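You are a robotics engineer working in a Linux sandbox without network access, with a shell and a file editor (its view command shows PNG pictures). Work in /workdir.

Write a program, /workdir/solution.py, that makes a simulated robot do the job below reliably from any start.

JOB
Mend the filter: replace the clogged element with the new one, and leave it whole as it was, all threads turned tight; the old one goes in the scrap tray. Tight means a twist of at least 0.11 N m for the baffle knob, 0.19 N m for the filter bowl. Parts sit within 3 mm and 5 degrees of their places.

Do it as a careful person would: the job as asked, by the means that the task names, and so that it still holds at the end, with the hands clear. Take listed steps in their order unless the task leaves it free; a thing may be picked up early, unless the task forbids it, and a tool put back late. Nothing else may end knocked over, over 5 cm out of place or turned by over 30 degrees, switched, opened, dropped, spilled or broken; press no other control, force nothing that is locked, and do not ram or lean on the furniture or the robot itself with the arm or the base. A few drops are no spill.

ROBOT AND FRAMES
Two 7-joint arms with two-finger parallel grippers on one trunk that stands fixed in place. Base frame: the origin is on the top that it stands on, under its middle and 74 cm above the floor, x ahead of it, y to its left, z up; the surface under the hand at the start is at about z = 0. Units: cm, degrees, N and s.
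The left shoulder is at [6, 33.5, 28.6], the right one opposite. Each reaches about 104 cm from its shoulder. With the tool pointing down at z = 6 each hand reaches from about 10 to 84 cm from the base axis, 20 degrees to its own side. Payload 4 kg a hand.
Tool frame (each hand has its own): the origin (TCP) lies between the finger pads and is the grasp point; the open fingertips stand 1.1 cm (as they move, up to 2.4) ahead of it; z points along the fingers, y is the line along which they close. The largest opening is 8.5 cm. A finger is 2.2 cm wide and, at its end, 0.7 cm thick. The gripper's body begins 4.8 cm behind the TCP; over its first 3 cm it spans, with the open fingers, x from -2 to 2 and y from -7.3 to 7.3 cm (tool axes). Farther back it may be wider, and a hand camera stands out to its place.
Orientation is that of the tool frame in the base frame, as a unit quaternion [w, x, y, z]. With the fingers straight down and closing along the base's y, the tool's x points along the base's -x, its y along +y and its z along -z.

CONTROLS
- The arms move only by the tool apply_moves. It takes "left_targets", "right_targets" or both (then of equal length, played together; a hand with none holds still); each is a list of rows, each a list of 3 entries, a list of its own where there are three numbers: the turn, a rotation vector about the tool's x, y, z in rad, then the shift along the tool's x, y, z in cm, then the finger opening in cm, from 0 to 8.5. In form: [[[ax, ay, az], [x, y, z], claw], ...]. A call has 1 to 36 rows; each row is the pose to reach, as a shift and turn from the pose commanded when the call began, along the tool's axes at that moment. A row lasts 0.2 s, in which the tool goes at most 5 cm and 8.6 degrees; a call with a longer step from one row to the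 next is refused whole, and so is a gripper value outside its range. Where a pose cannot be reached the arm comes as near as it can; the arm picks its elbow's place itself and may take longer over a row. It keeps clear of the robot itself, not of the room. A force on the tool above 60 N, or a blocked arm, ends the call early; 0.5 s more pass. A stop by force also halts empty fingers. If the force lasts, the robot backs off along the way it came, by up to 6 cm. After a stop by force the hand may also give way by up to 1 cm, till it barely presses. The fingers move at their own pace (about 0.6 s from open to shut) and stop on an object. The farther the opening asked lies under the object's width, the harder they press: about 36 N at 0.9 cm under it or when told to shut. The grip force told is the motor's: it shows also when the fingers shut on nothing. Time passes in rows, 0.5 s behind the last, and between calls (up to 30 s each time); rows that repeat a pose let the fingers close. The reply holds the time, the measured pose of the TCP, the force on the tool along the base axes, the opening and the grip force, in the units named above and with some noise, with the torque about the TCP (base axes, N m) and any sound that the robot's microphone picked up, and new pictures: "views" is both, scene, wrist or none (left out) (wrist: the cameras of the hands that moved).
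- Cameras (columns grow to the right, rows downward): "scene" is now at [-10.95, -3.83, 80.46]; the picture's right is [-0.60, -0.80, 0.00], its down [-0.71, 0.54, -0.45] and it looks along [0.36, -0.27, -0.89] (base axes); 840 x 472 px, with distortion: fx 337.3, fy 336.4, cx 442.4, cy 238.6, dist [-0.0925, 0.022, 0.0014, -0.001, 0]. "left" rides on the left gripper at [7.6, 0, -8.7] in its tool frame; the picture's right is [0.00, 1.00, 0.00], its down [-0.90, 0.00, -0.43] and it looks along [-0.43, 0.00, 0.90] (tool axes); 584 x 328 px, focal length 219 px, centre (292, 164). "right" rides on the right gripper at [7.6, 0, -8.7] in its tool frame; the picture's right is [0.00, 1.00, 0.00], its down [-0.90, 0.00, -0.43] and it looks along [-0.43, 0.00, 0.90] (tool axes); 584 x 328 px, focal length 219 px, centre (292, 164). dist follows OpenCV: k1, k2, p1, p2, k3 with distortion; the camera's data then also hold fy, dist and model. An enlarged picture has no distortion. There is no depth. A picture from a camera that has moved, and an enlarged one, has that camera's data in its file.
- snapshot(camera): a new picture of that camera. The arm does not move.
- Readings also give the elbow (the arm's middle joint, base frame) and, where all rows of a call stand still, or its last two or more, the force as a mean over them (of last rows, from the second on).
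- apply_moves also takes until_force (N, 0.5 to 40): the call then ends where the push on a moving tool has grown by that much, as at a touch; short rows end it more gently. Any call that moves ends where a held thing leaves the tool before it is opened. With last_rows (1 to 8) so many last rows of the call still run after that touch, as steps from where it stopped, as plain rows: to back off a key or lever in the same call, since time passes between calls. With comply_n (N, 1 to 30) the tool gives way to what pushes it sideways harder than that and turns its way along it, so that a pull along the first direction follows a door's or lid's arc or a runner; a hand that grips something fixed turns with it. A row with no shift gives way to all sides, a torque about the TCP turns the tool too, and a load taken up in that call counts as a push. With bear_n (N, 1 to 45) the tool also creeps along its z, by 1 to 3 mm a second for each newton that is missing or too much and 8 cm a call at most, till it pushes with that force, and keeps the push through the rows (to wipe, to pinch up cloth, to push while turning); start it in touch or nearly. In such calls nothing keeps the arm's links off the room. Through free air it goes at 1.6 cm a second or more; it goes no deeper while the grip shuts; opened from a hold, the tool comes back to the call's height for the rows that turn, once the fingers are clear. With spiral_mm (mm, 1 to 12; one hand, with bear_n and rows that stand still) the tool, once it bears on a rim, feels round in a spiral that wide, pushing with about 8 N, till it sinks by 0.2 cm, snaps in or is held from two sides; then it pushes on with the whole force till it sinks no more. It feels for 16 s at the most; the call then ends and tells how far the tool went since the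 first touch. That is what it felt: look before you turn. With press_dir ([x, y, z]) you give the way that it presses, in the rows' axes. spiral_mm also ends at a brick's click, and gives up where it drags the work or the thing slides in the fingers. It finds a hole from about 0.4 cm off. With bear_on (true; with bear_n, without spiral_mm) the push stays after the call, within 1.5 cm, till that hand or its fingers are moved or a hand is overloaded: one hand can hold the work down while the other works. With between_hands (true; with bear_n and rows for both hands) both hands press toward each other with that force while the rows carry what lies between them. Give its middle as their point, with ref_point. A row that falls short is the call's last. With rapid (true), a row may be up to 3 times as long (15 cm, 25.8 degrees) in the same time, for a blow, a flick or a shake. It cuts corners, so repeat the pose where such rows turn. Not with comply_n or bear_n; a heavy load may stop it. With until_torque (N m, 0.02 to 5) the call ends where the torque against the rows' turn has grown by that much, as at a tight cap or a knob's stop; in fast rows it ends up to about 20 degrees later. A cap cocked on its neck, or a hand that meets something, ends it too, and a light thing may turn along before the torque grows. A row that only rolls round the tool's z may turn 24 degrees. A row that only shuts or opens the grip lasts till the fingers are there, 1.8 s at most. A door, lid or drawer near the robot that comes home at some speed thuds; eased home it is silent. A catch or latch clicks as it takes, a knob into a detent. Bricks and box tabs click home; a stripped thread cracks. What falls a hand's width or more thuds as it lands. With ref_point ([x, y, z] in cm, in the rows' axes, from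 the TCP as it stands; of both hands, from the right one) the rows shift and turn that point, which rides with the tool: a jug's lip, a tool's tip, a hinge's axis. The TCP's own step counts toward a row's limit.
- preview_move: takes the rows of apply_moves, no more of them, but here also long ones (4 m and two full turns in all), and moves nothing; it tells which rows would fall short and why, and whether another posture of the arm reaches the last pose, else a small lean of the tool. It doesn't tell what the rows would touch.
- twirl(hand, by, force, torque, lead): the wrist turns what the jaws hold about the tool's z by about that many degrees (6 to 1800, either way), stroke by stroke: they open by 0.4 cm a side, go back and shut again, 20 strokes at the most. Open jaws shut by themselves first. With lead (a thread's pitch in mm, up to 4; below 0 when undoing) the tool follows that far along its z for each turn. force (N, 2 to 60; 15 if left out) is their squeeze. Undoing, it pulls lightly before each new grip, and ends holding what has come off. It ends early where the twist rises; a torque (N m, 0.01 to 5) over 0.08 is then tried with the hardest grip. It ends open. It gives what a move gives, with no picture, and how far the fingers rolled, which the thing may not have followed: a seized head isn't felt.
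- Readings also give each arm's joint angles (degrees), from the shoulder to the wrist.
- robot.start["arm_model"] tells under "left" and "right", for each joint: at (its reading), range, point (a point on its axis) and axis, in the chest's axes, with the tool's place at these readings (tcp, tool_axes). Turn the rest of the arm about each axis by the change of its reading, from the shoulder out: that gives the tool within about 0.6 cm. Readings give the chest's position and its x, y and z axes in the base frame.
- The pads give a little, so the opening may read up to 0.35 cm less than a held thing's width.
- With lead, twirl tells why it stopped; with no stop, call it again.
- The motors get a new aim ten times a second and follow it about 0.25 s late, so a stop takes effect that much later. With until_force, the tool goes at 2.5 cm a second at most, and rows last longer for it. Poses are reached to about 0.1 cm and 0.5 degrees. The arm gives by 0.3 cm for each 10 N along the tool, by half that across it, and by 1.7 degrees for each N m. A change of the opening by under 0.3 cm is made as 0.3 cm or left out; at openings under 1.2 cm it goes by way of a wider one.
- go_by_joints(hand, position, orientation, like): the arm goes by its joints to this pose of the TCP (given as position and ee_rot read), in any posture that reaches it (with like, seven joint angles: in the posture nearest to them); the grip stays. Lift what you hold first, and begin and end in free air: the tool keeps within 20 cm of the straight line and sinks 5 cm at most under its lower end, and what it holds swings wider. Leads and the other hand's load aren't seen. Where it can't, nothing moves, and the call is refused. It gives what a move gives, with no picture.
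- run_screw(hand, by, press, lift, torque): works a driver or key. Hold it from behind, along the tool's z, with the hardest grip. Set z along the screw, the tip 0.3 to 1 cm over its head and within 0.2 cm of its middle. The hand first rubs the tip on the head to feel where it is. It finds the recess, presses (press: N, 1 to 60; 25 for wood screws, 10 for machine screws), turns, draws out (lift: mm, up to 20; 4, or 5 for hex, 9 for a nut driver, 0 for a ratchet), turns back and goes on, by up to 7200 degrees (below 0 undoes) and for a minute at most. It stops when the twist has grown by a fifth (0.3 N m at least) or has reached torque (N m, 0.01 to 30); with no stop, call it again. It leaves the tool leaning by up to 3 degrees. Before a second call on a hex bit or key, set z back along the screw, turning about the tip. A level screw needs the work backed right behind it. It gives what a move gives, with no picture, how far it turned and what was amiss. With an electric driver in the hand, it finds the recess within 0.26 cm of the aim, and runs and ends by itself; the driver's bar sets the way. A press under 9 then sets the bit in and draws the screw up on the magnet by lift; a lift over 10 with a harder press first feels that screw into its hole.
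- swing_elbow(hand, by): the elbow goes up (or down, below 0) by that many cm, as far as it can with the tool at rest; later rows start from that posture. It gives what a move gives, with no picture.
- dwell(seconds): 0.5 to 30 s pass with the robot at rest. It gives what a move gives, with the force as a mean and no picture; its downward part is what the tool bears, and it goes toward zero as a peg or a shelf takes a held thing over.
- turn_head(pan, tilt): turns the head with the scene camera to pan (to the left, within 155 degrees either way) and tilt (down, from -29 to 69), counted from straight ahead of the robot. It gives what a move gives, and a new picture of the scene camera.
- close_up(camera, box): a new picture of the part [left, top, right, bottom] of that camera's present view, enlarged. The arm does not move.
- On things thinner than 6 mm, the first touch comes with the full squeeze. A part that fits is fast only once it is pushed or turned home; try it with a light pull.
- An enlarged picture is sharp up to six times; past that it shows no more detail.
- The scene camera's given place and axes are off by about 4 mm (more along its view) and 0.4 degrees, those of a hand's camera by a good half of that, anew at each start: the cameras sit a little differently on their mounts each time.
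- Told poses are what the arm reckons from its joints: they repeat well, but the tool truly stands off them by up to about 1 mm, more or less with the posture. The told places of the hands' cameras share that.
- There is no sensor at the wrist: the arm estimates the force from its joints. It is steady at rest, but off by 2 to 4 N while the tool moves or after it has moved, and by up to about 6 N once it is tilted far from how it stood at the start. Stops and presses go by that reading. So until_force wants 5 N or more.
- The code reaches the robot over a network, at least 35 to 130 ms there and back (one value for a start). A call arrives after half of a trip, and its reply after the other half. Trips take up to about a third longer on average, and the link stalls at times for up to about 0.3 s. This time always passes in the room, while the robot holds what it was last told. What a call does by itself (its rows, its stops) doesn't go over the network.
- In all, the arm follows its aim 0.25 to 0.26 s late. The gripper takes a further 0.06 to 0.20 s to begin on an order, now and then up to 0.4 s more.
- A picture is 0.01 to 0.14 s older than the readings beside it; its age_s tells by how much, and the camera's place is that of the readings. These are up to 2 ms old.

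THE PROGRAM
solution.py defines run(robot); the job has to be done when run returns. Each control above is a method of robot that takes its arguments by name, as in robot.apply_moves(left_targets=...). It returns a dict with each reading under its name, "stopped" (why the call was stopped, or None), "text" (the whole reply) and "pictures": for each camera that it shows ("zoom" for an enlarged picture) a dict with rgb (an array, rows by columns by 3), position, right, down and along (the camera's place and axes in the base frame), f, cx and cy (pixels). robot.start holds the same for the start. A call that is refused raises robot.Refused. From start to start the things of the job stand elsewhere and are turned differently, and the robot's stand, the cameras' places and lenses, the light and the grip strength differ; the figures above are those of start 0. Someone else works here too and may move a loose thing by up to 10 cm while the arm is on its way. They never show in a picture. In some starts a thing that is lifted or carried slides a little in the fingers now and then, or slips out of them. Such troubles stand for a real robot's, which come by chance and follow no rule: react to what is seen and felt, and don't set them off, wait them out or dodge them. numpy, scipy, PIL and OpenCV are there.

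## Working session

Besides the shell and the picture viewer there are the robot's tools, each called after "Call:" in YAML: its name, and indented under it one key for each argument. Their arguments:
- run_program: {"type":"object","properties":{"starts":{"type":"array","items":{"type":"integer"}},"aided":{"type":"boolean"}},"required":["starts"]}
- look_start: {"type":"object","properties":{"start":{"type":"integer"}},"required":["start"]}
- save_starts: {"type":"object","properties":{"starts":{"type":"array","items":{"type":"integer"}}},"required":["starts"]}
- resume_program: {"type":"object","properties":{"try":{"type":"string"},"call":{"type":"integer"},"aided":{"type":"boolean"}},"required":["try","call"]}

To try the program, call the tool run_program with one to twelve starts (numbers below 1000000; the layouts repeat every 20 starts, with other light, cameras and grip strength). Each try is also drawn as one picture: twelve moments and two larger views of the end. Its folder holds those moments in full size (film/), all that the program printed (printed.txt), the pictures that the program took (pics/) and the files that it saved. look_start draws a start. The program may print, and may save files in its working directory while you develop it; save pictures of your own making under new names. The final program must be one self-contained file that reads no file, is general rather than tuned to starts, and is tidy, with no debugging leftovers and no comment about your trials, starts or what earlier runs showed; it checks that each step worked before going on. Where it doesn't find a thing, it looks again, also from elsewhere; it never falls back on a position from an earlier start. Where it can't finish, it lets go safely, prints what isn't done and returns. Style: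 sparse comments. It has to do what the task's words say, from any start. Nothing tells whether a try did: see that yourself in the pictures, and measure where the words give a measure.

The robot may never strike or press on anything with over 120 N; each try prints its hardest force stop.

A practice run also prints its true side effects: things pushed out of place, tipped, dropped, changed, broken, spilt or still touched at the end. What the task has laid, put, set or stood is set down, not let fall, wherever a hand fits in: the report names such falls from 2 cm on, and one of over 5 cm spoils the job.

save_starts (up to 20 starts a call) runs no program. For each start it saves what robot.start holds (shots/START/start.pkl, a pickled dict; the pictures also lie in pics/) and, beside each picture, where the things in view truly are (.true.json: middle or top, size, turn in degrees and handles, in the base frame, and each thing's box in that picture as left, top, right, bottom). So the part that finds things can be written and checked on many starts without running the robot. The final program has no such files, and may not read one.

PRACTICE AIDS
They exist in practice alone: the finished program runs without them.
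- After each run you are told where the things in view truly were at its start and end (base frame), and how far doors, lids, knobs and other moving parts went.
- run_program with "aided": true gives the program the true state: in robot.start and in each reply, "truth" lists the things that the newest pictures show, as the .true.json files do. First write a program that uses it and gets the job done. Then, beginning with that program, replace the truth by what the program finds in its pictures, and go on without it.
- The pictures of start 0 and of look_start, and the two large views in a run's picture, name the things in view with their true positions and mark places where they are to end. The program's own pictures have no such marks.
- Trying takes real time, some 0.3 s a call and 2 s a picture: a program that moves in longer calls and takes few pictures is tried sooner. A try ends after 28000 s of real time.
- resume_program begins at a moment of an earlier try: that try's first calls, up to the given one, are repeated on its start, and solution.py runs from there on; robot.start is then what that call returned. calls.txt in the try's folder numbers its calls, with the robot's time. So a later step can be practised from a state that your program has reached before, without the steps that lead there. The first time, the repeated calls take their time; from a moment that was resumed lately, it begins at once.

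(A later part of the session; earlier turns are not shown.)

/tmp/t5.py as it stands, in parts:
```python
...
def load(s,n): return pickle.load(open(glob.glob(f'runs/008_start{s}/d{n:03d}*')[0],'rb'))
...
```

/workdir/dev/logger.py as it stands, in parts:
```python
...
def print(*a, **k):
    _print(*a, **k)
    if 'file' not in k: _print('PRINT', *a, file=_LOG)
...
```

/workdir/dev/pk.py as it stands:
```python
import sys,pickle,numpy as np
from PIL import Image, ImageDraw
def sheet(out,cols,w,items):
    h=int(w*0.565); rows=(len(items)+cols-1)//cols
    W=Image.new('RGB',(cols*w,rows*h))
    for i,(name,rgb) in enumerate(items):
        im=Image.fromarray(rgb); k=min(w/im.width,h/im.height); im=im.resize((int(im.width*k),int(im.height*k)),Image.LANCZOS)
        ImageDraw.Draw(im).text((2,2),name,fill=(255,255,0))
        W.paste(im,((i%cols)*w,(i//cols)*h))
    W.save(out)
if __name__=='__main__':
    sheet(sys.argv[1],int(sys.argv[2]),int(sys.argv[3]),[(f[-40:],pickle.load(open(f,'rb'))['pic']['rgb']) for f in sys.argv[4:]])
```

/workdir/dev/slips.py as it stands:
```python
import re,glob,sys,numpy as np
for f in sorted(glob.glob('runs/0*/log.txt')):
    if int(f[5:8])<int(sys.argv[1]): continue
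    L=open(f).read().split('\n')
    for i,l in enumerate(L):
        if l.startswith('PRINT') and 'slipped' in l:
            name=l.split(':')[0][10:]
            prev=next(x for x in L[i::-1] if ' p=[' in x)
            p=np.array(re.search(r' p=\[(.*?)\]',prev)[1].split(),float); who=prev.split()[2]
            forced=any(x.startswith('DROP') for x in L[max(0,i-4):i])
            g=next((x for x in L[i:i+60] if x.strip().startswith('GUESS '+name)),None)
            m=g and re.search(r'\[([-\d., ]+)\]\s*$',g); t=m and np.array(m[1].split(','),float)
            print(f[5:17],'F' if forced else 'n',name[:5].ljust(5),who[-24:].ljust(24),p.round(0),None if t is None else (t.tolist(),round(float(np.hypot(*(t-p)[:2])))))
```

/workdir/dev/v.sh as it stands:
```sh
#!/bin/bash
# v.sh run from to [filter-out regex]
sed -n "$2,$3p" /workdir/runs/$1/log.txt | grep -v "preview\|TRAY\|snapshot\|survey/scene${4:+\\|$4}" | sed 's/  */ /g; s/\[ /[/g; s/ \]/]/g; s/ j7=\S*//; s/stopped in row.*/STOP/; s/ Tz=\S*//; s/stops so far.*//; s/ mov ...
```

```bash
cd /workdir && python3 dev/slips.py 029; r=029_start513; n=$(grep -n DROP runs/$r/log.txt | head -1| cut -d: -f1); W=230 dev/v.sh $r $((n-3)) $((n+150)) "FIT" | head -50; sed -n "$n,\$p" runs/$r/log.txt | grep preview | sed 's/.*preview //; s/row [0-9, ]*(/(/; s/row [0-9]*://; s/; short by.*//' | sort | uniq -c | sort -rn | head
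```

```text
029_start501 F guard set_down/travel/_m       [21. 10. 20.] ([22.3, 24.0, 4.2], 14)
029_start501 F guard set_down/travel/_m       [31.  0. 21.] ([33.5, -22.6, 2.8], 23)
029_start505 F bowl  set_down/travel/_m       [33. -9. 12.] ([31.7, -14.4, 2.8], 6)
029_start505 F knob  set_down/travel/_m       [ 34. -10.   8.] ([34.3, -8.2, 0.8], 1)
029_start508 F clogg scrap/travel/_m          [ 30. -13.  12.] ([33.2, -6.2, 1.4], 7)
029_start511 F new e put_on/travel/_m         [24.  1. 15.] ([24.1, 35.4, 1.4], 35)
029_start511 n new e pick_up/lower/_m         [26. -7.  3.] ([24.1, 35.4, 1.4], 43)
029_start513 F clogg scrap/travel/_m          [ 22. -10.  12.] ([11.2, -24.6, 1.4], 18)
029_start515 F guard set_down/travel/_m       [21. 11. 20.] ([21.4, 42.4, 2.8], 32)
029_start516 F clogg scrap/travel/_m          [26. -8. 13.] ([34.7, -13.1, 1.8], 10)
029_start516 F bowl  put_on/travel/_m         [26.  2. 19.] ([26.1, 7.8, 2.7], 6)
029_start519 F guard take_off/_m              [21.  3. 20.] None
029_start519 F knob  set_down/travel/_m       [21.  7. 16.] ([21.2, 17.1, 0.8], 10)
142 t=252.6 take_off/_m p=[20.93 2.93 16.98] yaw=-150 F=[0.7 0.5 -0.7] w=2.79 g=17.0 
143 close_up _h/take_off/inspect_load/close 
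DROP clogged element [21.79 -10.33 12.4]
145 t=256.3 scrap/travel/_m p=[21.77 -10.37 12.35] yaw=-142 F=[-0.4 0.7 -0.6] w=4.31 g=0.1 
PRINT The clogged element: it slipped out of the fingers.
146 t=257.8 recover/let_go/_m p=[21.77 -10.35 12.35] yaw=-142 F=[-0.4 0.7 -0.5] w=4.0 g=0.0 
147 t=258.6 _h/recover/_m p=[21.77 -10.35 12.35] yaw=-142 F=[-0.4 0.6 -0.5] w=4.0 g=0.1 
151 t=260.7 locate/travel/_m p=[21.75 -10.43 15.95] yaw=-120 F=[-0.7 0.6 -0.2] w=4.99 g=0.0 
 GUESS clogged element [([11.6, -24.0], 0, 0.53), ([18.0, -11.2], 0, 0.3), ([16.2, -29.6], 90, 0.11), ([4.8, -18.8], 0, 0.03)] [11.2, -24.6, 1.4]
 GUESS clogged element [([11.6, -24.0], 0, 0.53), ([18.0, -11.2], 0, 0.3), ([16.2, -29.6], 90, 0.11), ([4.8, -18.8], 0, 0.03)] [11.2, -24.6, 1.4]
154 t=263.5 examine/travel/_m p=[14.22 -20.5 15.94] yaw=-143 F=[-0.1 0.7 -0.7] w=4.99 g=0.1 right hand out of reach, approached as far as the arm can: row 5 (row 5: joint 4 at its end (1 is at the shoulder); short by 4.4 cm and 8.
156 t=265.9 examine/travel/_m p=[21.75 -10.28 7.99] yaw=-135 F=[-1.1 0.8 -1.] w=4.99 g=0.1 
157 close_up pick_up/locate/examine/close 
 CHOSE None
158 t=267.9 locate/travel/_m p=[21.76 -10.26 22.01] yaw=-120 F=[-0.1 0.8 -1.4] w=4.99 g=0.1 
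 GUESS clogged element [([11.6, -24.0], 0, 0.88), ([14.8, -28.4], 0, 0.31), ([17.6, -12.0], 0, 0.15), ([-3.2, -7.2], 0, 0.09)] [11.2, -24.6, 1.4]
 GUESS clogged element [([11.6, -24.0], 0, 0.62), ([17.6, -12.0], 0, 0.29), ([14.8, -28.4], 0, 0.1), ([-3.2, -7.2], 0, 0.09)] [11.2, -24.6, 1.4]
161 t=273.1 examine/travel/_m p=[11.63 -24.03 21.99] yaw=-150 F=[0. 1.2 0.1] w=4.99 g=0.0 
162 close_up pick_up/locate/examine/close 
 CHOSE (array([10.06, -26.02, 1.4]), 90, 52, 0.54)
170 t=277.7 pick_up/travel/_m p=[11.45 -23.7 8.07] yaw=-103 F=[-0.9 1.4 -0.5] w=4.99 g=0.0 
171 t=278.5 pick_up/reach_down/_m p=[11.44 -23.74 8.03] yaw=-103 F=[-0.6 1.2 -0.6] w=4.99 g=0.1 
172 t=281.3 pick_up/reach_down/lower/_m p=[11.39 -23.72 2.81] yaw=-103 F=[-0.5 -1.1 0.7] w=4.99 g=0.1  
173 t=282.5 pick_up/grasp/_m p=[11.4 -23.72 2.83] yaw=-103 F=[-0.3 -1. 0.4] w=2.73 g=16.1 
174 t=284.5 pick_up/lower/_m p=[11.4 -23.68 5.76] yaw=-103 F=[-0.9 -0.3 -0.8] w=2.73 g=15.5  
175 close_up _h/pick_up/inspect_load/close 
PRINT The clogged element: there is no place for it within reach.
205 t=289.2 _h/recover/_m p=[11.41 -23.69 7.75] yaw=-103 F=[-0.9 0.2 -0.9] w=2.73 g=15.4 
206 close_up _h/recover/inspect_load/close 
PRINT The clogged element: there is no place for it within reach.
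236 t=294.1 _h/recover/_m p=[11.39 -23.66 9.8] yaw=-103 F=[-1.5 -0.1 -0.7] w=2.73 g=16.3 
237 close_up _h/recover/inspect_load/close 
PRINT The clogged element: there is no place for it within reach.
267 t=298.9 _h/recover/_m p=[11.37 -23.69 11.79] yaw=-103 F=[-1.2 0.7 -0.5] w=2.73 g=15.6 
268 close_up _h/recover/inspect_load/close 
    333 scrap/plan_placing/choose/<genexpr> right hand would fall short: ( joint 4 at its end (1 is at the shoulder)
     11 set_down/plan_placing/choose/<genexpr> right hand would fall short: ( the arm would meet the other arm
      6 set_down/plan_placing/choose/<genexpr> right hand would fall short: ( joint 6 at its end (1 is at the shoulder)
      6 pick_up/righting_aim/choose/<genexpr> right hand would fall short: ( the arm would meet the robot's body
```

View /workdir/runs/029_start513/film.png

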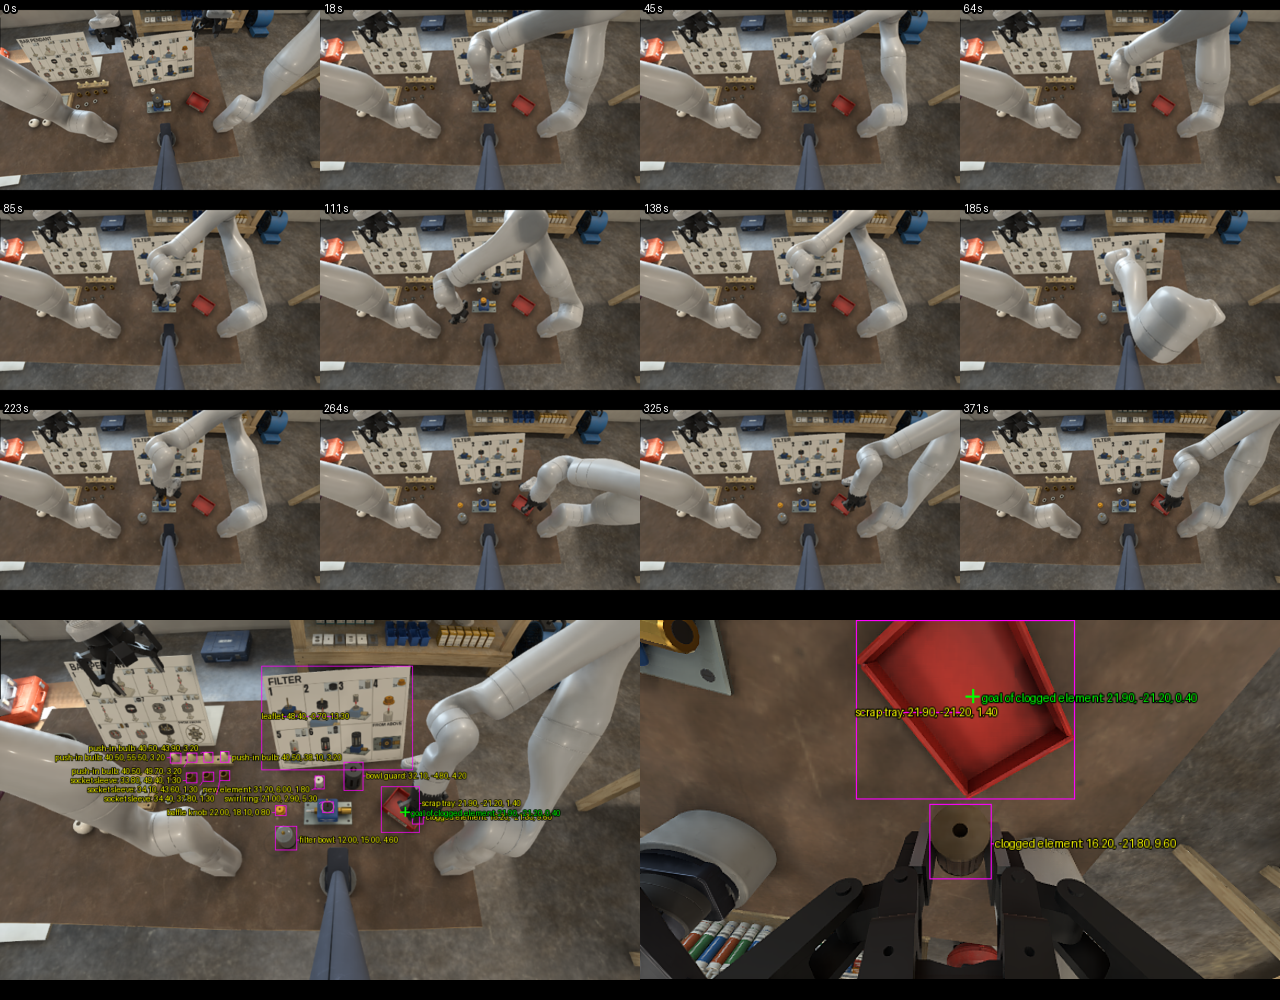

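```bash
cd /workdir && r=029_start501; n=$(grep -n "PRINT" runs/$r/log.txt | head -1| cut -d: -f1); W=230 dev/v.sh $r $((n-22)) $((n+12)); echo; r=029_start508; n=$(grep -n "60 N\|above 60\|force" runs/$r/log.txt | grep -v until_force | head -3); echo "$n" | cut -c1-330
```

```text
8 t=18.6 prepare/calibrate/_m p=[21.19 2.75 17.29] yaw=120 F=[0.5 -0.4 2.] w=8.52 g=0.0 
9 close_up prepare/calibrate/close 
 FIT guard foot=[21.11 3.11 4.13] tilt=0.0 score=0.63 fill=0.90 err=[0.11 0.11 -0.47] ttilt=0 tyaw=-90.0
10 t=22.6 prepare/calibrate/_m p=[21.17 3.08 17.36] yaw=-60 F=[-1. -0.6 0.6] w=8.52 g=0.1 
11 close_up prepare/calibrate/close 
 FIT guard foot=[21.09 2.9 4.19] tilt=0.0 score=0.68 fill=0.90 err=[0.09 -0.1 -0.41] ttilt=0 tyaw=-90.0
 GUESS new element [([29.2, 5.6], 0, 0.97), ([39.1, 11.4], 90, 0.56), ([46.0, -11.6], 0, 0.53), ([32.6, 9.6], 90, 0.52)] [28.8, 5.7, 1.8]
14 t=27.3 height_on_filter/travel/_m p=[21.08 2.93 17.34] yaw=-150 F=[-1.3 -0.6 2.5] w=7.92 g=0.1 
15 close_up prepare/height_on_filter/close 
 FIT guard foot=[21.09 3.03 4.55] tilt=0.0 score=0.68 fill=0.92 err=[0.09 0.03 -0.05] ttilt=0 tyaw=-90.0
== guard park stroke None axis [21.11 2.99] shift [0.08 0.06 -0.43]
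18 t=28.9 take_off/travel/_m p=[21.12 2.96 18.12] yaw=-150 F=[-2.5 0.4 -2.6] w=7.92 g=0.1 
19 t=29.6 take_off/reach_down/_m p=[21.12 2.96 18.12] yaw=-150 F=[-2.3 0.5 -2.7] w=7.92 g=0.2 
20 t=31.7 take_off/reach_down/lower/_m p=[21.14 2.95 15.41] yaw=-150 F=[-1.8 -1.4 1.7] w=7.92 g=0.0  STOP
21 t=32.5 take_off/reach_down/lower/_m p=[21.1 3.04 15.82] yaw=-150 F=[-1.3 0.5 -2.3] w=7.92 g=0.0 
22 t=34.2 take_off/reach_down/lower/_m p=[21.1 3. 14.19] yaw=-150 F=[-0.3 -1. 1.2] w=7.92 g=0.1  STOP
23 t=35.0 take_off/reach_down/lower/_m p=[21.06 2.97 14.72] yaw=-150 F=[1.7 0.3 -2.3] w=7.92 g=0.0 
24 t=36.1 take_off/reach_down/lower/_m p=[21.13 3.01 14.33] yaw=-150 F=[-1.2 -0.9 -0.5] w=7.92 g=0.0  STOP
PRINT The guard: the fingers cannot get down to it.
25 t=37.5 recover/let_go/_m p=[21.11 3.02 14.32] yaw=-150 F=[-2.8 0.3 0.8] w=6.92 g=0.1 
26 t=38.8 _h/recover/_m p=[21.09 2.96 18.96] yaw=-150 F=[0. -1.2 0.] w=6.92 g=0.0 
27 t=40.0 height_on_filter/travel/_m p=[21.07 3.01 17.38] yaw=-150 F=[-1.5 -1.9 0.9] w=7.92 g=0.0 
28 close_up _h/recover/height_on_filter/close 
 FIT guard foot=[21.1 3. 4.58] tilt=0.0 score=0.68 fill=0.90 err=[0.1 0. -0.02] ttilt=0 tyaw=-90.0
31 t=41.6 take_off/travel/_m p=[21.06 2.98 18.19] yaw=-150 F=[-1.1 -0.6 -0.3] w=7.92 g=0.0 
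32 t=42.4 take_off/reach_down/_m p=[21.05 2.98 18.18] yaw=-150 F=[-1.2 -0.6 -0.4] w=7.92 g=0.0 
33 t=46.1 take_off/reach_down/lower/_m p=[21.09 2.91 10.29] yaw=-150 F=[-1.5 0.2 2.7] w=7.92 g=0.0  
34 t=47.3 take_off/grasp/_m p=[21.08 3. 10.36] yaw=-150 F=[-2.9 1.2 2.6] w=5.59 g=41.6 
35 t=49.8 _h/take_off/_m p=[21.07 2.91 12.86] yaw=-150 F=[-3.4 -0.2 0.3] w=5.59 g=40.4  heard: pop
36 t=51.9 take_off/_m p=[21.05 2.97 21.98] yaw=-150 F=[-1.4 1.9 -1.3] w=5.59 g=41.5 
37 close_up _h/take_off/inspect_load/close 

238:198 t=324.5 examine/travel/_m p=[34.01 -4.97 10.54] yaw=-135 j7=8,43,-58,111,45,54,-43 F=[-1.2 -1.   5.3] Tz=0.07 w=5.04 g=1.1  stopped in row 12 (right hand): the force on the tool passed its limit at 60 N (the readings are from after th stops so far: 1, the hardest at 60 N
239:200 t=326.7 examine/travel/_m p=[ 29.61 -12.48   7.83] yaw=-105 j7=-3,42,-63,128,56,46,-24 F=[-0.9 -0.1  0. ] Tz=0.03 w=5.0 g=0.0   stops so far: 1, the hardest at 60 N
242:202 t=331.0 locate/travel/_m p=[ 31.98 -18.1   31.81] yaw=180 j7=-51,9,-89,104,9,76,-40 F=[-1.  -1.   0.8] Tz=-0.03 w=4.0 g=0.1   stops so far: 1, the hardest at 60 N
```

```bash
cd /workdir && r=029_start516; n=$(grep -n DROP runs/$r/log.txt | tail -1| cut -d: -f1); W=200 dev/v.sh $r $((n-1)) $((n+200)) | grep -v "FIT.*score=0.[0-3]" | head -70
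```

```text
 FIT bowl foot=[25.89 12.97 3.1] tilt=0.6 score=0.56 fill=0.89 err=[0.03 -0.03 0.09] ttilt=0 tyaw=-17.0
DROP bowl [26.01 1.68 19.]
333 t=520.3 put_on/travel/_m p=[25.97 1.74 19.05] yaw=-149 F=[-0.4 2.5 -0.4] w=6.45 g=0.1 
PRINT The bowl: it slipped out of the fingers.
334 t=521.8 recover/let_go/_m p=[25.97 1.75 19.04] yaw=-149 F=[-0.4 2.5 -0.4] w=6.13 g=0.0 
335 t=522.6 _h/recover/_m p=[25.97 1.73 19.74] yaw=-149 F=[-1.3 1.9 -2.] w=6.13 g=0.1 
336 t=523.8 height_on_filter/travel/_m p=[26.13 -1.98 18.18] yaw=-149 F=[-1.2 0.5 0.8] w=7.13 g=0.1 
337 close_up _h/recover/height_on_filter/close 
340 t=526.8 locate/travel/_m p=[26.11 -1.91 30.07] yaw=121 F=[-0.1 0.2 0.2] w=7.13 g=0.0 
 GUESS bowl [([27.5, 3.1], 90, 0.63), ([44.3, 8.3], 90, 0.49), ([30.8, 27.2], 0, 0.45), ([47.3, -25.3], 90, 0.36)] [26.1, 7.8, 2.7]
344 t=532.6 examine/travel/_m p=[26.71 6.87 13.57] yaw=-119 F=[-1. -0.2 0.] w=7.13 g=0.0 
345 close_up pick_up/locate/examine/close 
 CHOSE None
347 t=536.5 examine/travel/_m p=[43.46 12.28 13.52] yaw=166 F=[-1.8 -0.9 0.6] w=7.13 g=0.1 
348 t=537.2 examine/travel/_m p=[43.56 11.96 13.64] yaw=165 F=[-1. 1.2 -0.1] w=7.13 g=0.1 
349 close_up pick_up/locate/examine/close 
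 CHOSE None
351 t=540.4 examine/travel/_m p=[30.74 27.23 13.71] yaw=-150 F=[-0.2 0.7 0.7] w=7.13 g=0.1 
352 close_up pick_up/locate/examine/close 
 CHOSE None
353 t=544.8 locate/travel/_m p=[25.98 -2.18 29.93] yaw=-60 F=[-1.1 0. -0.1] w=7.13 g=0.1 
 GUESS bowl [([49.5, -24.5], 90, 0.68), ([25.6, 8.4], 0, 0.59), ([35.9, -14.8], 90, 0.58), ([44.3, 8.3], 90, 0.53)] [26.1, 7.8, 2.7]
357 t=550.1 examine/travel/_m p=[48.84 -20.87 13.41] yaw=180 F=[-0.9 -0.1 0.] w=7.13 g=0.0 
358 close_up pick_up/locate/examine/close 
 CHOSE None
360 t=554.0 examine/travel/_m p=[25.53 8.39 13.55] yaw=-105 F=[0.3 -0.7 0.] w=7.13 g=0.1 
361 close_up pick_up/locate/examine/close 
 CHOSE (array([26.13, 10.15, 2.45]), 90, -88, 0.45)
363 t=557.0 examine/travel/_m p=[38.74 -12.48 13.49] yaw=-60 F=[-0.8 0.7 0.9] w=7.13 g=0.2 
364 close_up pick_up/locate/examine/close 
 CHOSE None
365 t=562.5 locate/travel/_m p=[29.96 -0.1 31.97] yaw=-180 F=[-0.4 -0.7 -0.5] w=7.13 g=0.1 
 GUESS bowl [([27.1, 3.1], 90, 0.58), ([5.7, -4.9], 90, 0.52), ([44.3, 8.3], 90, 0.49), ([39.6, -12.9], 90, 0.48)] [26.1, 7.8, 2.7]
369 t=566.5 examine/travel/_m p=[26.44 6.83 13.58] yaw=-120 F=[-0.3 0.7 0.4] w=7.13 g=0.0 
370 close_up pick_up/locate/examine/close 
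 CHOSE None
374 t=570.3 examine/travel/_m p=[6.36 -1.29 13.53] yaw=180 F=[-0.1 1. -1.1] w=7.13 g=0.0 
375 close_up pick_up/locate/examine/close 
 CHOSE None
377 t=574.0 examine/travel/_m p=[43.62 11.99 13.68] yaw=165 F=[-0.2 -0.4 0.7] w=7.13 g=0.0 
378 close_up pick_up/locate/examine/close 
 CHOSE None
379 t=577.5 locate/travel/_m p=[23.96 15.86 32.03] yaw=-180 F=[0.7 -0.3 0.3] w=7.13 g=0.2 
 GUESS bowl [([24.9, 3.1], 90, 0.67), ([5.7, -4.9], 90, 0.52), ([44.3, 8.3], 90, 0.49), ([9.1, -33.3], 90, 0.45)] [26.1, 7.8, 2.7]
383 t=582.2 examine/travel/_m p=[25.56 6.78 13.51] yaw=-90 F=[-0.8 0.3 0.5] w=7.13 g=0.0 
384 close_up pick_up/locate/examine/close 
 CHOSE (array([26.11, 10.2 , 2.45]), 90, -88, 0.41)
388 t=586.7 examine/travel/_m p=[6.37 -1.22 13.48] yaw=180 F=[1.3 1.5 -0.6] w=7.13 g=0.1 
389 close_up pick_up/locate/examine/close 
 CHOSE None
391 t=590.5 examine/travel/_m p=[43.61 12.04 13.61] yaw=165 F=[-0.3 0. 0.4] w=7.13 g=0.1 
392 close_up pick_up/locate/examine/close 
 CHOSE None
393 t=594.5 locate/travel/_m p=[31.95 -18.13 31.87] yaw=180 F=[0.8 1.4 -1.2] w=7.13 g=0.1 
 GUESS bowl [([27.1, 3.5], 90, 0.68), ([44.3, 8.3], 90, 0.49), ([8.8, -29.6], 0, 0.48), ([32.8, -7.7], 90, 0.48)] [26.1, 7.8, 2.7]
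397 t=598.5 examine/travel/_m p=[26.38 7.23 13.59] yaw=-120 F=[-0.4 0.3 0.9] w=7.13 g=0.1 
398 close_up pick_up/locate/examine/close 
 CHOSE None
400 t=602.4 examine/travel/_m p=[43.63 11.99 13.61] yaw=165 F=[-1.8 1.3 -0.3] w=7.13 g=0.1 
401 close_up pick_up/locate/examine/close 
 CHOSE None
402 t=607.2 examine/travel/_m p=[13.3 -24.21 19.38] yaw=-156 F=[0.4 0.9 -0.4] w=7.13 g=0.1 right hand out of reach, approached as far as the arm can: row 14 (row 14: joint 4 at its end (1 is at the sh
PRINT Stopped: the bowl cannot be found. Not done: screw on the bowl, put back the guard, scrap the clogged element.
403 t=608.5 withdraw/_m p=[13.33 -24.26 28.] yaw=-156 F=[-0.5 1.1 -0.5] w=8.32 g=0.0 
```

```bash
cd /workdir && r=runs/029_start516; python3 dev/pk.py /tmp/a.png 3 500 $r/d341.pkl $r/d345.pkl $r/d361.pkl $r/d370.pkl $r/d384.pkl $r/d398.pkl; sed -n '/^344 /,/^347 /p;/^360 /,/^363 /p;/^383 /,/^388 /p' $r/log.txt | grep "FIT\|CHOSE" | cut -c1-200; sed -n 130,412p src/vis.py
```

```text
   CHOSE None
   CHOSE (array([26.13, 10.15,  2.45]), 90, -88, 0.45)
   CHOSE (array([26.11, 10.2 ,  2.45]), 90, -88, 0.41)
        self.colours -= self.table
        self.scale = 1.0  # pixels per cm at the thing looked at
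        self.masks, self.tensors = {}, {}

    def project(self, points):
        local = (points - self.eye) @ self.axes.T
        return self.centre + self.f * local[..., :2] / np.maximum(local[..., 2:], 0.5)

    def at(self, image, pixels, outside=0.0):
        flat = pixels.reshape(-1, 2).astype(np.float32)
        padded = np.pad(flat, ((0, -len(flat) % 1024), (0, 0))).reshape(-1, 1024, 2)
        values = cv2.remap(image, padded, None, cv2.INTER_LINEAR, borderValue=(outside,) * 4)
        return values.reshape(-1, *image.shape[2:])[:len(flat)].reshape(pixels.shape[:-1] + image.shape[2:])

    def sample(self, image, points, outside=0.0):
        return self.at(image, self.project(points), outside)

    def mask(self, colour):
        """0 to 1 for each pixel: how well it has this colour."""
        if not self.masks:
            self.masks = {name: mask.astype(np.float32) for name, mask in self.classify().items()}
        return self.masks[colour]

    def classify(self):
        red, yellow, light = np.moveaxis(cv2.GaussianBlur(self.colours, (0, 0), 0.8), 2, 0)
        cool = -(red + yellow)
        blue = ramp(cool, 0.65, 0.9)
        grey = ramp(cool, 0.12, 0.24) * (1 - blue)
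        table = ramp(np.hypot(red, 0.8 * yellow), 0.16, 0.09) * ramp(light, 0.8, 0.6) * ramp(light, -1.3, -0.9)
        return {
            'table': table,
            'blue': blue,
            'red': ramp(red, 0.18, 0.3) * ramp(yellow, 0.25, 0.1),
            'orange': ramp(yellow + 0.3 * np.clip(light, 0, 0.6), 0.25, 0.45),
            'white': grey * ramp(light, -0.5, 0.4),
            'dark': grey * ramp(light, 0.65, 0.35),
            'clear': ramp(cool, 0.06, 0.18) * (1 - blue) * ramp(light, -0.7, -0.3) * (1 - 0.4 * ramp(light, 0.8, 1.2)),
            'brown': ramp(-cool, 0.05, 0.11) * ramp(red + 0.15 * light, 0.34, 0.24) * ramp(yellow, 0.32, 0.22),
        }

    def tensor(self, blur):
        if blur not in self.tensors:
            smooth = cv2.GaussianBlur(self.colours, (0, 0), blur) * np.float32([2.5, 2.0, 1.0])
            gx, gy = (cv2.Sobel(smooth, cv2.CV_32F, a, 1 - a) * (blur + 1) / 3.2 for a in (1, 0))
            self.tensors[blur] = np.dstack([(gx * gx - gy * gy).sum(2), 2 * (gx * gy).sum(2)])
        return self.tensors[blur]

    def edge_strength(self, points, tangents, blur):
        """0 to 1: how clearly the picture has an edge at these points, along these tangents."""
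        pixels = self.project(points)
        t = unit(self.project(points + 0.05 * tangents) - pixels)
        j = self.at(self.tensor(max(0.8, round(2 * blur * self.scale) / 2)), pixels)
        across = j[..., 0] * (t[..., 1] ** 2 - t[..., 0] ** 2) - 2 * j[..., 1] * t[..., 0] * t[..., 1]
        step = np.sqrt(np.maximum(across, 0))
        return step / (step + 0.3)


@dataclass
class Pose:
    """Where a part's foot is and where its axis points, with the score of the fit that told it."""
    foot: np.ndarray
    axis: np.ndarray
    score: float = 0.0

    def point(self, height):
        return self.foot + height * self.axis

    @property
    def tilt(self):
        return np.degrees(np.arccos(np.clip(self.axis[2], -1, 1)))

    @property
    def lying(self):
        return 10 < self.tilt < 170

    @property
    def heading(self):
        return np.degrees(np.arctan2(self.axis[1], self.axis[0]))


class Tray(NamedTuple):
    middle: np.ndarray
    heading: float
    score: float

    @property
    def spot(self):
        return np.r_[self.middle, TRAY_FLOOR]

    def outside(self, xy):
        return outside(xy, self.middle, self.heading, TRAY_SIZE)


def outline(part, pose, margin=0.0):
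    """Points on a cylinder round the part."""
    angles = np.linspace(0, 2 * np.pi, 12, endpoint=False)
    ring = (part.radius + margin) * np.c_[np.cos(angles), np.sin(angles)] @ np.linalg.svd(pose.axis[None])[2][1:]
    return np.concatenate([pose.point(z) + ring for z in np.linspace(0, part.top, 5)])


def facing(view, feet, axes):
    """For each pose: the radial direction toward the camera, the one across it, the camera's range and height."""
    sight = view.eye - feet
    height = dot(sight, axes)
    radial = sight - height * axes + 1e-4
    toward = unit(radial)
    return toward[:, None], np.cross(axes, toward)[:, None], dot(radial, toward), height


def contour_score(view, part, feet, axes, blur, sides=True):
    """How well the picture's edges follow the part's visible circles and flanks, for each pose."""
    toward, across, distance, height = facing(view, feet, axes)
    feet, axes = feet[:, None], axes[:, None]
    total = weights = 0
    for r, z, kind in part.edges:
        angles = np.linspace(0, 2 * np.pi, 32 if r > 1.1 else 16, endpoint=False)[:, None]
        cos, sin = np.cos(angles), np.sin(angles)
        near = distance * cos[:, 0] > r
        face = height > z if kind.startswith('top') else height < z
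        shown = near if kind == 'wall' else face & (angles[:, 0] >= 0) if kind.endswith('hole') else near | face
        if shown.any():
            points = feet + z * axes + r * (cos * toward + sin * across)
            soft = max(blur, 0.08) if 'star' in kind else blur
            total += (shown * view.edge_strength(points, cos * across - sin * toward, soft)).sum(1)
            weights += shown.sum(1)
    if sides and part.height > part.radius:
        r, top = part.radius, part.height
        cos = np.minimum(r / distance, 1)[:, None]
        for side in (-1, 1):
            points = feet + np.linspace(0.1, 0.9, 8)[:, None] * top * axes
            points = points + r * (cos * toward + side * np.sqrt(1 - cos ** 2) * across)
            total += view.edge_strength(points, axes, blur).sum(1)
            weights += 8
    return total / weights


def silhouette(view, part, feet, axes, margin):
    """Points round the outline of the part, grown by the margin, for each pose."""
    toward, across, _, height = facing(view, feet, axes)
    arc = np.radians(np.linspace(-75, 75, 7))
    angles = np.r_[arc, np.full(4, np.pi / 2), arc + np.pi, np.full(4, -np.pi / 2)][:, None]
    share = np.r_[np.zeros(7), np.linspace(0.1, 0.9, 4), np.ones(7), np.linspace(0.1, 0.9, 4)]
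    share = np.where(height > part.height / 2, share, 1 - share)[..., None]
    r = part.hull[0][0] + share * (part.hull[-1][0] - part.hull[0][0]) + margin
    z = share * (part.height + 2 * margin) - margin
    return feet[:, None] + z * axes[:, None] + r * (np.cos(angles) * toward + np.sin(angles) * across)


def fill_score(view, part, feet, axes):
    """The share of the part's outline that has its colour."""
    rim = silhouette(view, part, feet, axes, -0.25)
    middle = (feet + axes * part.height / 2)[:, None]
    return view.sample(view.mask(part.colour), np.concatenate([rim, (rim + middle) / 2], 1)).mean(1)


def patch_score(view, part, feet, axes):
    """High where the part's outline is filled with its colour and has a bare floor round it."""
    around = view.project(silhouette(view, part, feet, axes, 0.5))
    colour, *floors = (view.at(view.mask(name), around, 0.5) for name in (part.colour, 'table', 'red', 'blue'))
    return fill_score(view, part, feet, axes) - (0.6 * colour + 0.4 * (1 - np.max(floors, 0))).mean(1)


def shows(view, part, pose):
    return pose.score > 0.38 and fill_score(view, part, pose.foot[None], pose.axis[None])[0] > 0.35


def resting(part, spot, tilt, heading=0.0):
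    """The pose of a part that rests with its middle over a spot of the floor, or over each of many."""
    tilt, heading = np.radians([tilt, heading])
    sideways = np.sin(tilt) * np.array([np.cos(heading), np.sin(heading), 0])
    rise = max(r * np.sin(tilt) - h * np.cos(tilt) for r, h in part.hull)
    return Pose(spot + rise * UP - sideways * part.height / 2, sideways + np.cos(tilt) * UP)


def narrow(score, start, spans, steps, blurs=(0.1, 0.06, 0.035, 0.035), leads=4):
    """Grid search that follows up its best leads, finer and on a sharper picture in each round."""
    def search(middle, spans, steps, blur):
        trials = middle + grid(*[np.arange(-round(s / d), round(s / d) + 1) * d for s, d in zip(spans, steps)])
        return trials, np.concatenate([score(chunk, blur) for chunk in np.array_split(trials, 1 + len(trials) // 2000)])
    steps = np.array(steps, float)
    coarse, values = search(np.array(start, float), spans, steps, blurs[0])
    results = []
    for _ in range(leads):
        best = coarse[values.argmax()]
        values[(np.abs(coarse - best) < 2.5 * steps).all(1)] = -np.inf
        for k, blur in enumerate(blurs[1:], 1):
            trials, scores = search(best, 2 * steps / 2 ** k, steps / 2 ** k, blur)
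            best = trials[scores.argmax()]
        results.append((best, scores.max()))
    return max(results, key=lambda result: result[1])


def find_patches(view, part, spots, tilts, count=3):
    """The likeliest poses of a loose part on these spots of the floor."""
    found = []
    for tilt in tilts:
        lying = 0 < tilt < 180
        middles = spots + resting(part, np.zeros(3), tilt).point(part.height / 2)
        near = spots[view.sample(view.mask(part.colour), middles) > 0.3]
        if not len(near):
            continue
        for heading in range(0, 180, 20) if lying else [0]:
            poses = resting(part, near, tilt, heading)
            scores = patch_score(view, part, poses.foot, np.broadcast_to(poses.axis, near.shape)) - 0.04 * lying
            found += [Pose(poses.foot[i], poses.axis, scores[i]) for i in np.flatnonzero(scores > 0.25)]
    found.sort(key=lambda pose: -pose.score)
    distinct = []
    for pose in found:
        if all(np.linalg.norm(pose.point(part.height / 2) - other.point(part.height / 2)) > 4 for other in distinct):
            distinct.append(pose)
            if len(distinct) == count:
                break
    return distinct


def fit(view, part, pose, slides, turns=(), sides=True):
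    """Fit the part's contours by sliding it and turning it about its top.

    Each freedom is (direction, span, step, cost of a unit of change).
    """
    directions, spans, steps, costs = map(np.array, zip(*slides, *turns))
    n = len(slides)

    def poses(q):
        axes = Rotation.from_rotvec(q[:, n:] @ directions[n:], degrees=True).apply(pose.axis)
        return pose.point(part.height) + q[:, :n] @ directions[:n] - part.height * axes, axes

    def score(q, blur):
        return contour_score(view, part, *poses(q), blur, sides) - np.abs(q) @ costs
    view.scale = view.f / np.linalg.norm(pose.point(part.height) - view.eye)
    best, value = narrow(score, np.zeros(len(spans)), spans, steps)
    feet, axes = poses(best[None])
    return Pose(feet[0], axes[0], value)


def fit_resting(view, part, guess, floor):
    """The pose near the guess, standing or fallen, that best fits the picture; None if none does."""
    near = on_level(guess.point(part.height / 2)[:2] + grid(*[np.arange(-3, 3.1, 0.3)] * 2), floor)
    starts = [guess] + [rough for tilt in part.rests for rough in find_patches(view, part, near, [tilt], 1)]
    poses = []
    for start in starts:
        if start.lying:
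            spot = np.r_[start.point(part.height / 2)[:2], floor]
            for turn in range(0, 360, 180 if part.height > part.radius else 30):
                turned = resting(part, spot, part.rests[1], start.heading + turn)
                poses.append(fit(view, part, turned, [(X, 1.2, 0.12, 0), (Y, 1.2, 0.12, 0)], [(UP, 15, 3, 0)]))
        else:
            poses.append(fit(view, part, start, [(X, 1.6, 0.08, 0), (Y, 1.6, 0.08, 0)]))

    def merit(pose):
        likely = 0.04 * (pose.tilt < 10) + 0.01 * pose.axis @ guess.axis
        drain = view.sample(view.mask('orange'), pose.point(part.top - 0.8)[None])[0] if part is BOWL else 0
        return pose.score + 0.3 * patch_score(view, part, pose.foot[None], pose.axis[None])[0] + 0.1 * drain + likely
    return max((pose for pose in poses if shows(view, part, pose)), key=merit, default=None)


def find_tray(view, area):
    red = view.mask('red')
    edge = np.array([(x, y) for x in np.linspace(-1, 1, 7) for y in np.linspace(-1, 1, 5) if max(abs(x), abs(y)) == 1])

    def score(q, _):
        turn = np.exp(1j * np.radians(q[:, 2:]))
        values = []
        for margin, z in product((-0.6, 0.6), (0.2, TRAY_SIZE[2])):
            xy = q[:, :1] + 1j * q[:, 1:2] + turn * ((edge * (TRAY_SIZE[:2] / 2 + margin)) @ [1, 1j])
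            values.append(view.sample(red, np.stack([xy.real, xy.imag, np.full(xy.shape, z)], -1)))
        return (values[0] + values[1]).mean(1) / 2 - np.minimum(values[2], values[3]).mean(1)
    near = area[view.sample(red, on_level(area, 1.5)) > 0.5]
    if not len(near):
        return Tray(np.zeros(2), 0.0, 0.0)
    trials = np.concatenate([on_level(near[::2], heading) for heading in range(0, 180, 12)])
    q, value = narrow(score, trials[score(trials, 0).argmax()], (1.5, 1.5, 12), (0.3, 0.3, 3), (0, 0))
    return Tray(q[:2], q[2], value)


def find_filter(view, area):
    """The filter's axis and a score: a dark guard with a brass drain, on a blue head, on the table."""
    def share(colour, r, z):
        angles = np.linspace(0, 2 * np.pi, 16, endpoint=False)
        ring = np.c_[r * np.cos(angles), r * np.sin(angles), np.full(16, z)]
        return view.sample(view.mask(colour), on_level(area, 0)[:, None] + ring).mean(1)
    scores = share('dark', 2.0, GUARD.seat + GUARD.height) * (0.5 + share('orange', 0.2, BOWL.seat + 8.8) / 2)
    scores *= ramp(share('blue', 3.2, 3.5), 0, 0.3) * share('table', 10, 0)
```

View /tmp/a.png

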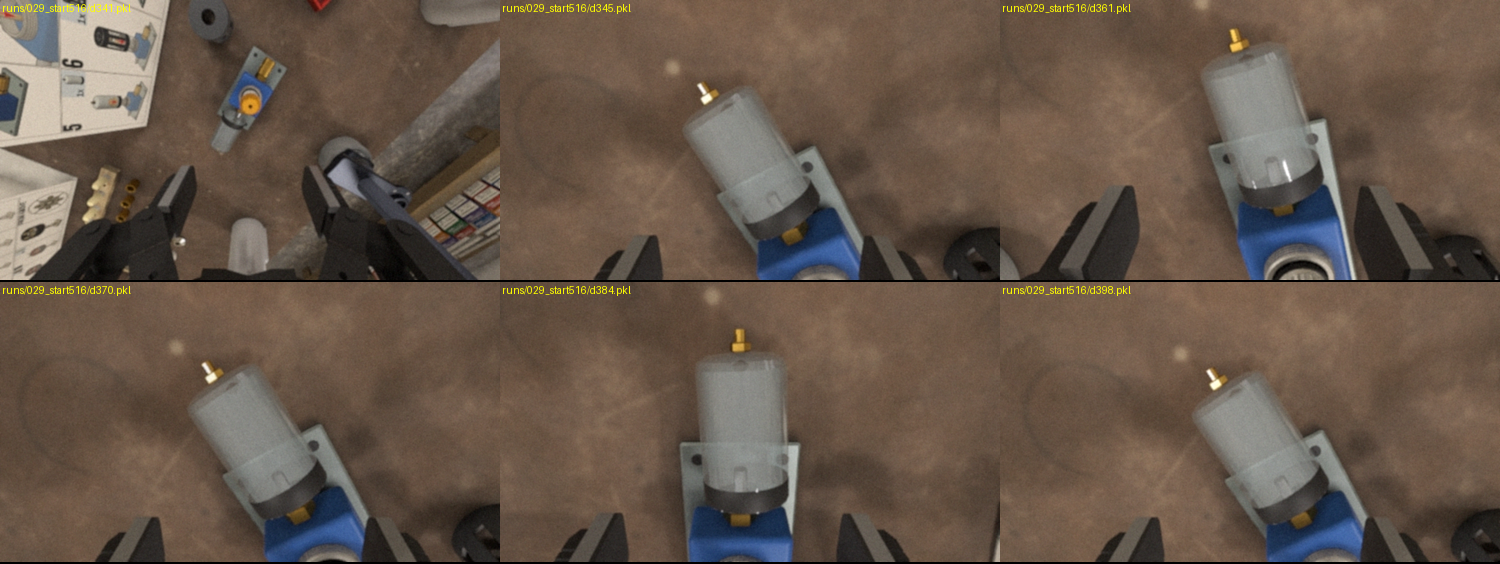

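```bash
cd /workdir && r=029_start508; n=$(grep -n DROP runs/$r/log.txt | head -1| cut -d: -f1); W=200 dev/v.sh $r $((n-1)) $((n+75)) | grep -v "FIT.*score=0.[0-3]" | head -60; python3 -c "
import pickle,glob
for f in sorted(glob.glob('runs/$r/d1[6-9]*.pkl'))[-7:]:
  d=pickle.load(open(f,'rb'))
  print(f,[(t['name'][:9],t['centre'],t['tilt']) for t in d['truth'] if 'centre' in t and any(k in t['name'] for k in ('element','bowl','knob'))])"
```

```text
 FIT clogged element foot=[26.05 -1.91 13.2] tilt=0.2 score=0.68 fill=0.68 err=[0.05 0.08 0.] ttilt=0 tyaw=-90.0
DROP clogged element [29.62 -12.49 12.2]
143 t=254.0 scrap/travel/_m p=[29.56 -12.55 12.2] yaw=-150 F=[-0.7 -0.8 0.2] w=4.32 g=0.0 
PRINT The clogged element: it slipped out of the fingers.
144 t=255.5 recover/let_go/_m p=[29.56 -12.54 12.19] yaw=-150 F=[-0.8 -0.8 0.2] w=4.0 g=0.1 
145 t=256.3 _h/recover/_m p=[29.56 -12.54 12.19] yaw=-150 F=[-0.6 -0.8 0.3] w=4.0 g=0.0 
149 t=258.9 locate/travel/_m p=[29.53 -12.59 15.97] yaw=-105 F=[-1.3 -0.4 0.2] w=5.0 g=0.1 
 GUESS clogged element [([32.8, -5.2], 0, 0.38)] [33.2, -6.2, 1.4]
 GUESS clogged element [([32.8, -5.2], 0, 0.38)] [33.2, -6.2, 1.4]
153 t=263.1 examine/travel/_m p=[32.8 -5.23 8.01] yaw=165 F=[0. 0.3 -0.5] w=5.0 g=0.0 
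154 close_up pick_up/locate/examine/close 
 CHOSE None
156 t=267.3 examine/travel/_m p=[29.51 -12.58 8.] yaw=-105 F=[-0.8 0.6 0.6] w=5.0 g=0.1 
157 close_up pick_up/locate/examine/close 
 CHOSE None
158 t=269.4 locate/travel/_m p=[29.5 -12.58 21.97] yaw=-105 F=[-0.7 -0.1 0.3] w=5.0 g=0.1 
 GUESS clogged element [([32.8, -5.2], 0, 0.4)] [33.2, -6.2, 1.4]
 GUESS clogged element [([32.8, -5.2], 0, 0.4)] [33.2, -6.2, 1.4]
162 t=274.0 examine/travel/_m p=[32.74 -5.29 7.98] yaw=165 F=[-0.7 -0.1 -0.2] w=5.0 g=0.1 
163 close_up pick_up/locate/examine/close 
 CHOSE None
165 t=278.2 examine/travel/_m p=[29.54 -12.54 7.95] yaw=-105 F=[0.7 0.2 1.4] w=5.0 g=0.0 
166 close_up pick_up/locate/examine/close 
 CHOSE None
167 t=283.6 locate/travel/_m p=[26.06 -2.05 29.98] yaw=120 F=[-0.1 0.9 0.9] w=4.0 g=0.1 
 GUESS clogged element [([32.3, -7.2], 90, 0.31)] [33.2, -6.2, 1.4]
 GUESS clogged element [([32.3, -7.2], 90, 0.31)] [33.2, -6.2, 1.4]
171 t=287.0 examine/travel/_m p=[33.11 -5.68 7.97] yaw=165 F=[0.4 -0.7 1.1] w=5.0 g=0.0 
172 close_up pick_up/locate/examine/close 
 CHOSE None
174 t=291.4 examine/travel/_m p=[29.51 -12.57 7.97] yaw=-105 F=[-1. -0.2 0.4] w=5.0 g=0.1 
175 close_up pick_up/locate/examine/close 
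 CHOSE None
176 t=294.6 locate/travel/_m p=[26.06 -2.03 30.02] yaw=-60 F=[-0.5 0.4 0.6] w=4.0 g=0.1 
 GUESS clogged element [([32.3, -7.2], 90, 0.3)] [33.2, -6.2, 1.4]
 GUESS clogged element [([32.3, -7.2], 90, 0.3)] [33.2, -6.2, 1.4]
180 t=300.2 examine/travel/_m p=[33.12 -5.61 8.01] yaw=165 F=[-0.7 0. 2.2] w=5.0 g=0.1 
181 close_up pick_up/locate/examine/close 
 CHOSE None
183 t=304.6 examine/travel/_m p=[29.52 -12.58 8.] yaw=-105 F=[-0.6 0.1 1.4] w=5.0 g=0.1 
184 close_up pick_up/locate/examine/close 
 CHOSE None
185 t=309.0 locate/travel/_m p=[29.99 -0.08 32.01] yaw=-180 F=[-0.6 -0.4 1.5] w=4.0 g=0.1 
 GUESS clogged element [([32.3, -7.2], 90, 0.29)] [33.2, -6.2, 1.4]
 GUESS clogged element [([32.3, -7.2], 90, 0.29)] [33.2, -6.2, 1.4]
189 t=311.8 examine/travel/_m p=[33.13 -5.66 7.93] yaw=165 F=[-0.1 0.3 1.3] w=5.0 g=0.0 
190 close_up pick_up/locate/examine/close 
 CHOSE None
192 t=316.1 examine/travel/_m p=[29.47 -12.58 7.93] yaw=-105 F=[0. 0.2 0.6] w=5.0 g=0.1 
193 close_up pick_up/locate/examine/close 
 CHOSE None
194 t=320.4 locate/travel/_m p=[24.01 15.9 32.04] yaw=180 F=[-0.3 -0.1 0.5] w=4.0 g=0.1 
 GUESS new element [([29.2, 10.8], 0, 0.99), ([19.6, 10.0], 0, 0.35), ([25.7, 1.8], 90, 0.27), ([14.4, 10.4], 0, 0.26)] [29.1, 10.8, 1.8]
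 GUESS clogged element [([34.0, -4.8], 0, 0.37)] [33.2, -6.2, 1.4]
 GUESS clogged element [([34.0, -4.8], 0, 0.37)] [33.2, -6.2, 1.4]
198 t=324.5 examine/travel/_m p=[34.01 -4.97 10.54] yaw=-135 F=[-1.2 -1. 5.3] w=5.04 g=1.1 STOP
200 t=326.7 examine/travel/_m p=[29.61 -12.48 7.83] yaw=-105 F=[-0.9 -0.1 0.] w=5.0 g=0.0 
201 close_up pick_up/locate/examine/close 
 CHOSE None
runs/029_start508/d184.pkl [('new eleme', [29.1, 10.8, 1.8], 0), ('baffle kn', [40.0, 11.0, 0.8], 0), ('filter bo', [17.0, 9.9, 4.6], 0), ('bowl guar', [37.1, -7.9, 4.2], 0), ('clogged e', [33.2, -6.2, 1.4], 90)]
runs/029_start508/d186.pkl [('new eleme', [29.1, 10.8, 1.8], 0), ('baffle kn', [40.0, 11.0, 0.8], 0), ('filter bo', [17.0, 9.9, 4.6], 0), ('bowl guar', [37.1, -7.9, 4.2], 0), ('clogged e', [33.2, -6.2, 1.4], 90)]
runs/029_start508/d187.pkl [('new eleme', [29.1, 10.8, 1.8], 0), ('baffle kn', [40.0, 11.0, 0.8], 0), ('filter bo', [17.0, 9.9, 4.6], 0), ('bowl guar', [37.1, -7.9, 4.2], 0), ('clogged e', [33.2, -6.2, 1.4], 90)]
runs/029_start508/d190.pkl [('new eleme', [29.1, 10.8, 1.8], 0), ('baffle kn', [40.0, 11.0, 0.8], 0), ('filter bo', [17.0, 9.9, 4.6], 0), ('bowl guar', [37.1, -7.9, 4.2], 0), ('clogged e', [33.2, -6.2, 1.4], 90)]
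runs/029_start508/d193.pkl [('new eleme', [29.1, 10.8, 1.8], 0), ('baffle kn', [40.0, 11.0, 0.8], 0), ('filter bo', [17.0, 9.9, 4.6], 0), ('bowl guar', [37.1, -7.9, 4.2], 0), ('clogged e', [33.2, -6.2, 1.4], 90)]
runs/029_start508/d195.pkl [('new eleme', [29.1, 10.8, 1.8], 0), ('baffle kn', [40.0, 11.0, 0.8], 0), ('filter bo', [17.0, 9.9, 4.6], 0), ('bowl guar', [37.1, -7.9, 4.2], 0), ('clogged e', [33.2, -6.2, 1.4], 90)]
runs/029_start508/d196.pkl [('new eleme', [29.1, 10.8, 1.8], 0), ('baffle kn', [40.0, 11.0, 0.8], 0), ('filter bo', [17.0, 9.9, 4.6], 0), ('bowl guar', [37.1, -7.9, 4.2], 0), ('clogged e', [33.2, -6.2, 1.4], 90)]
```

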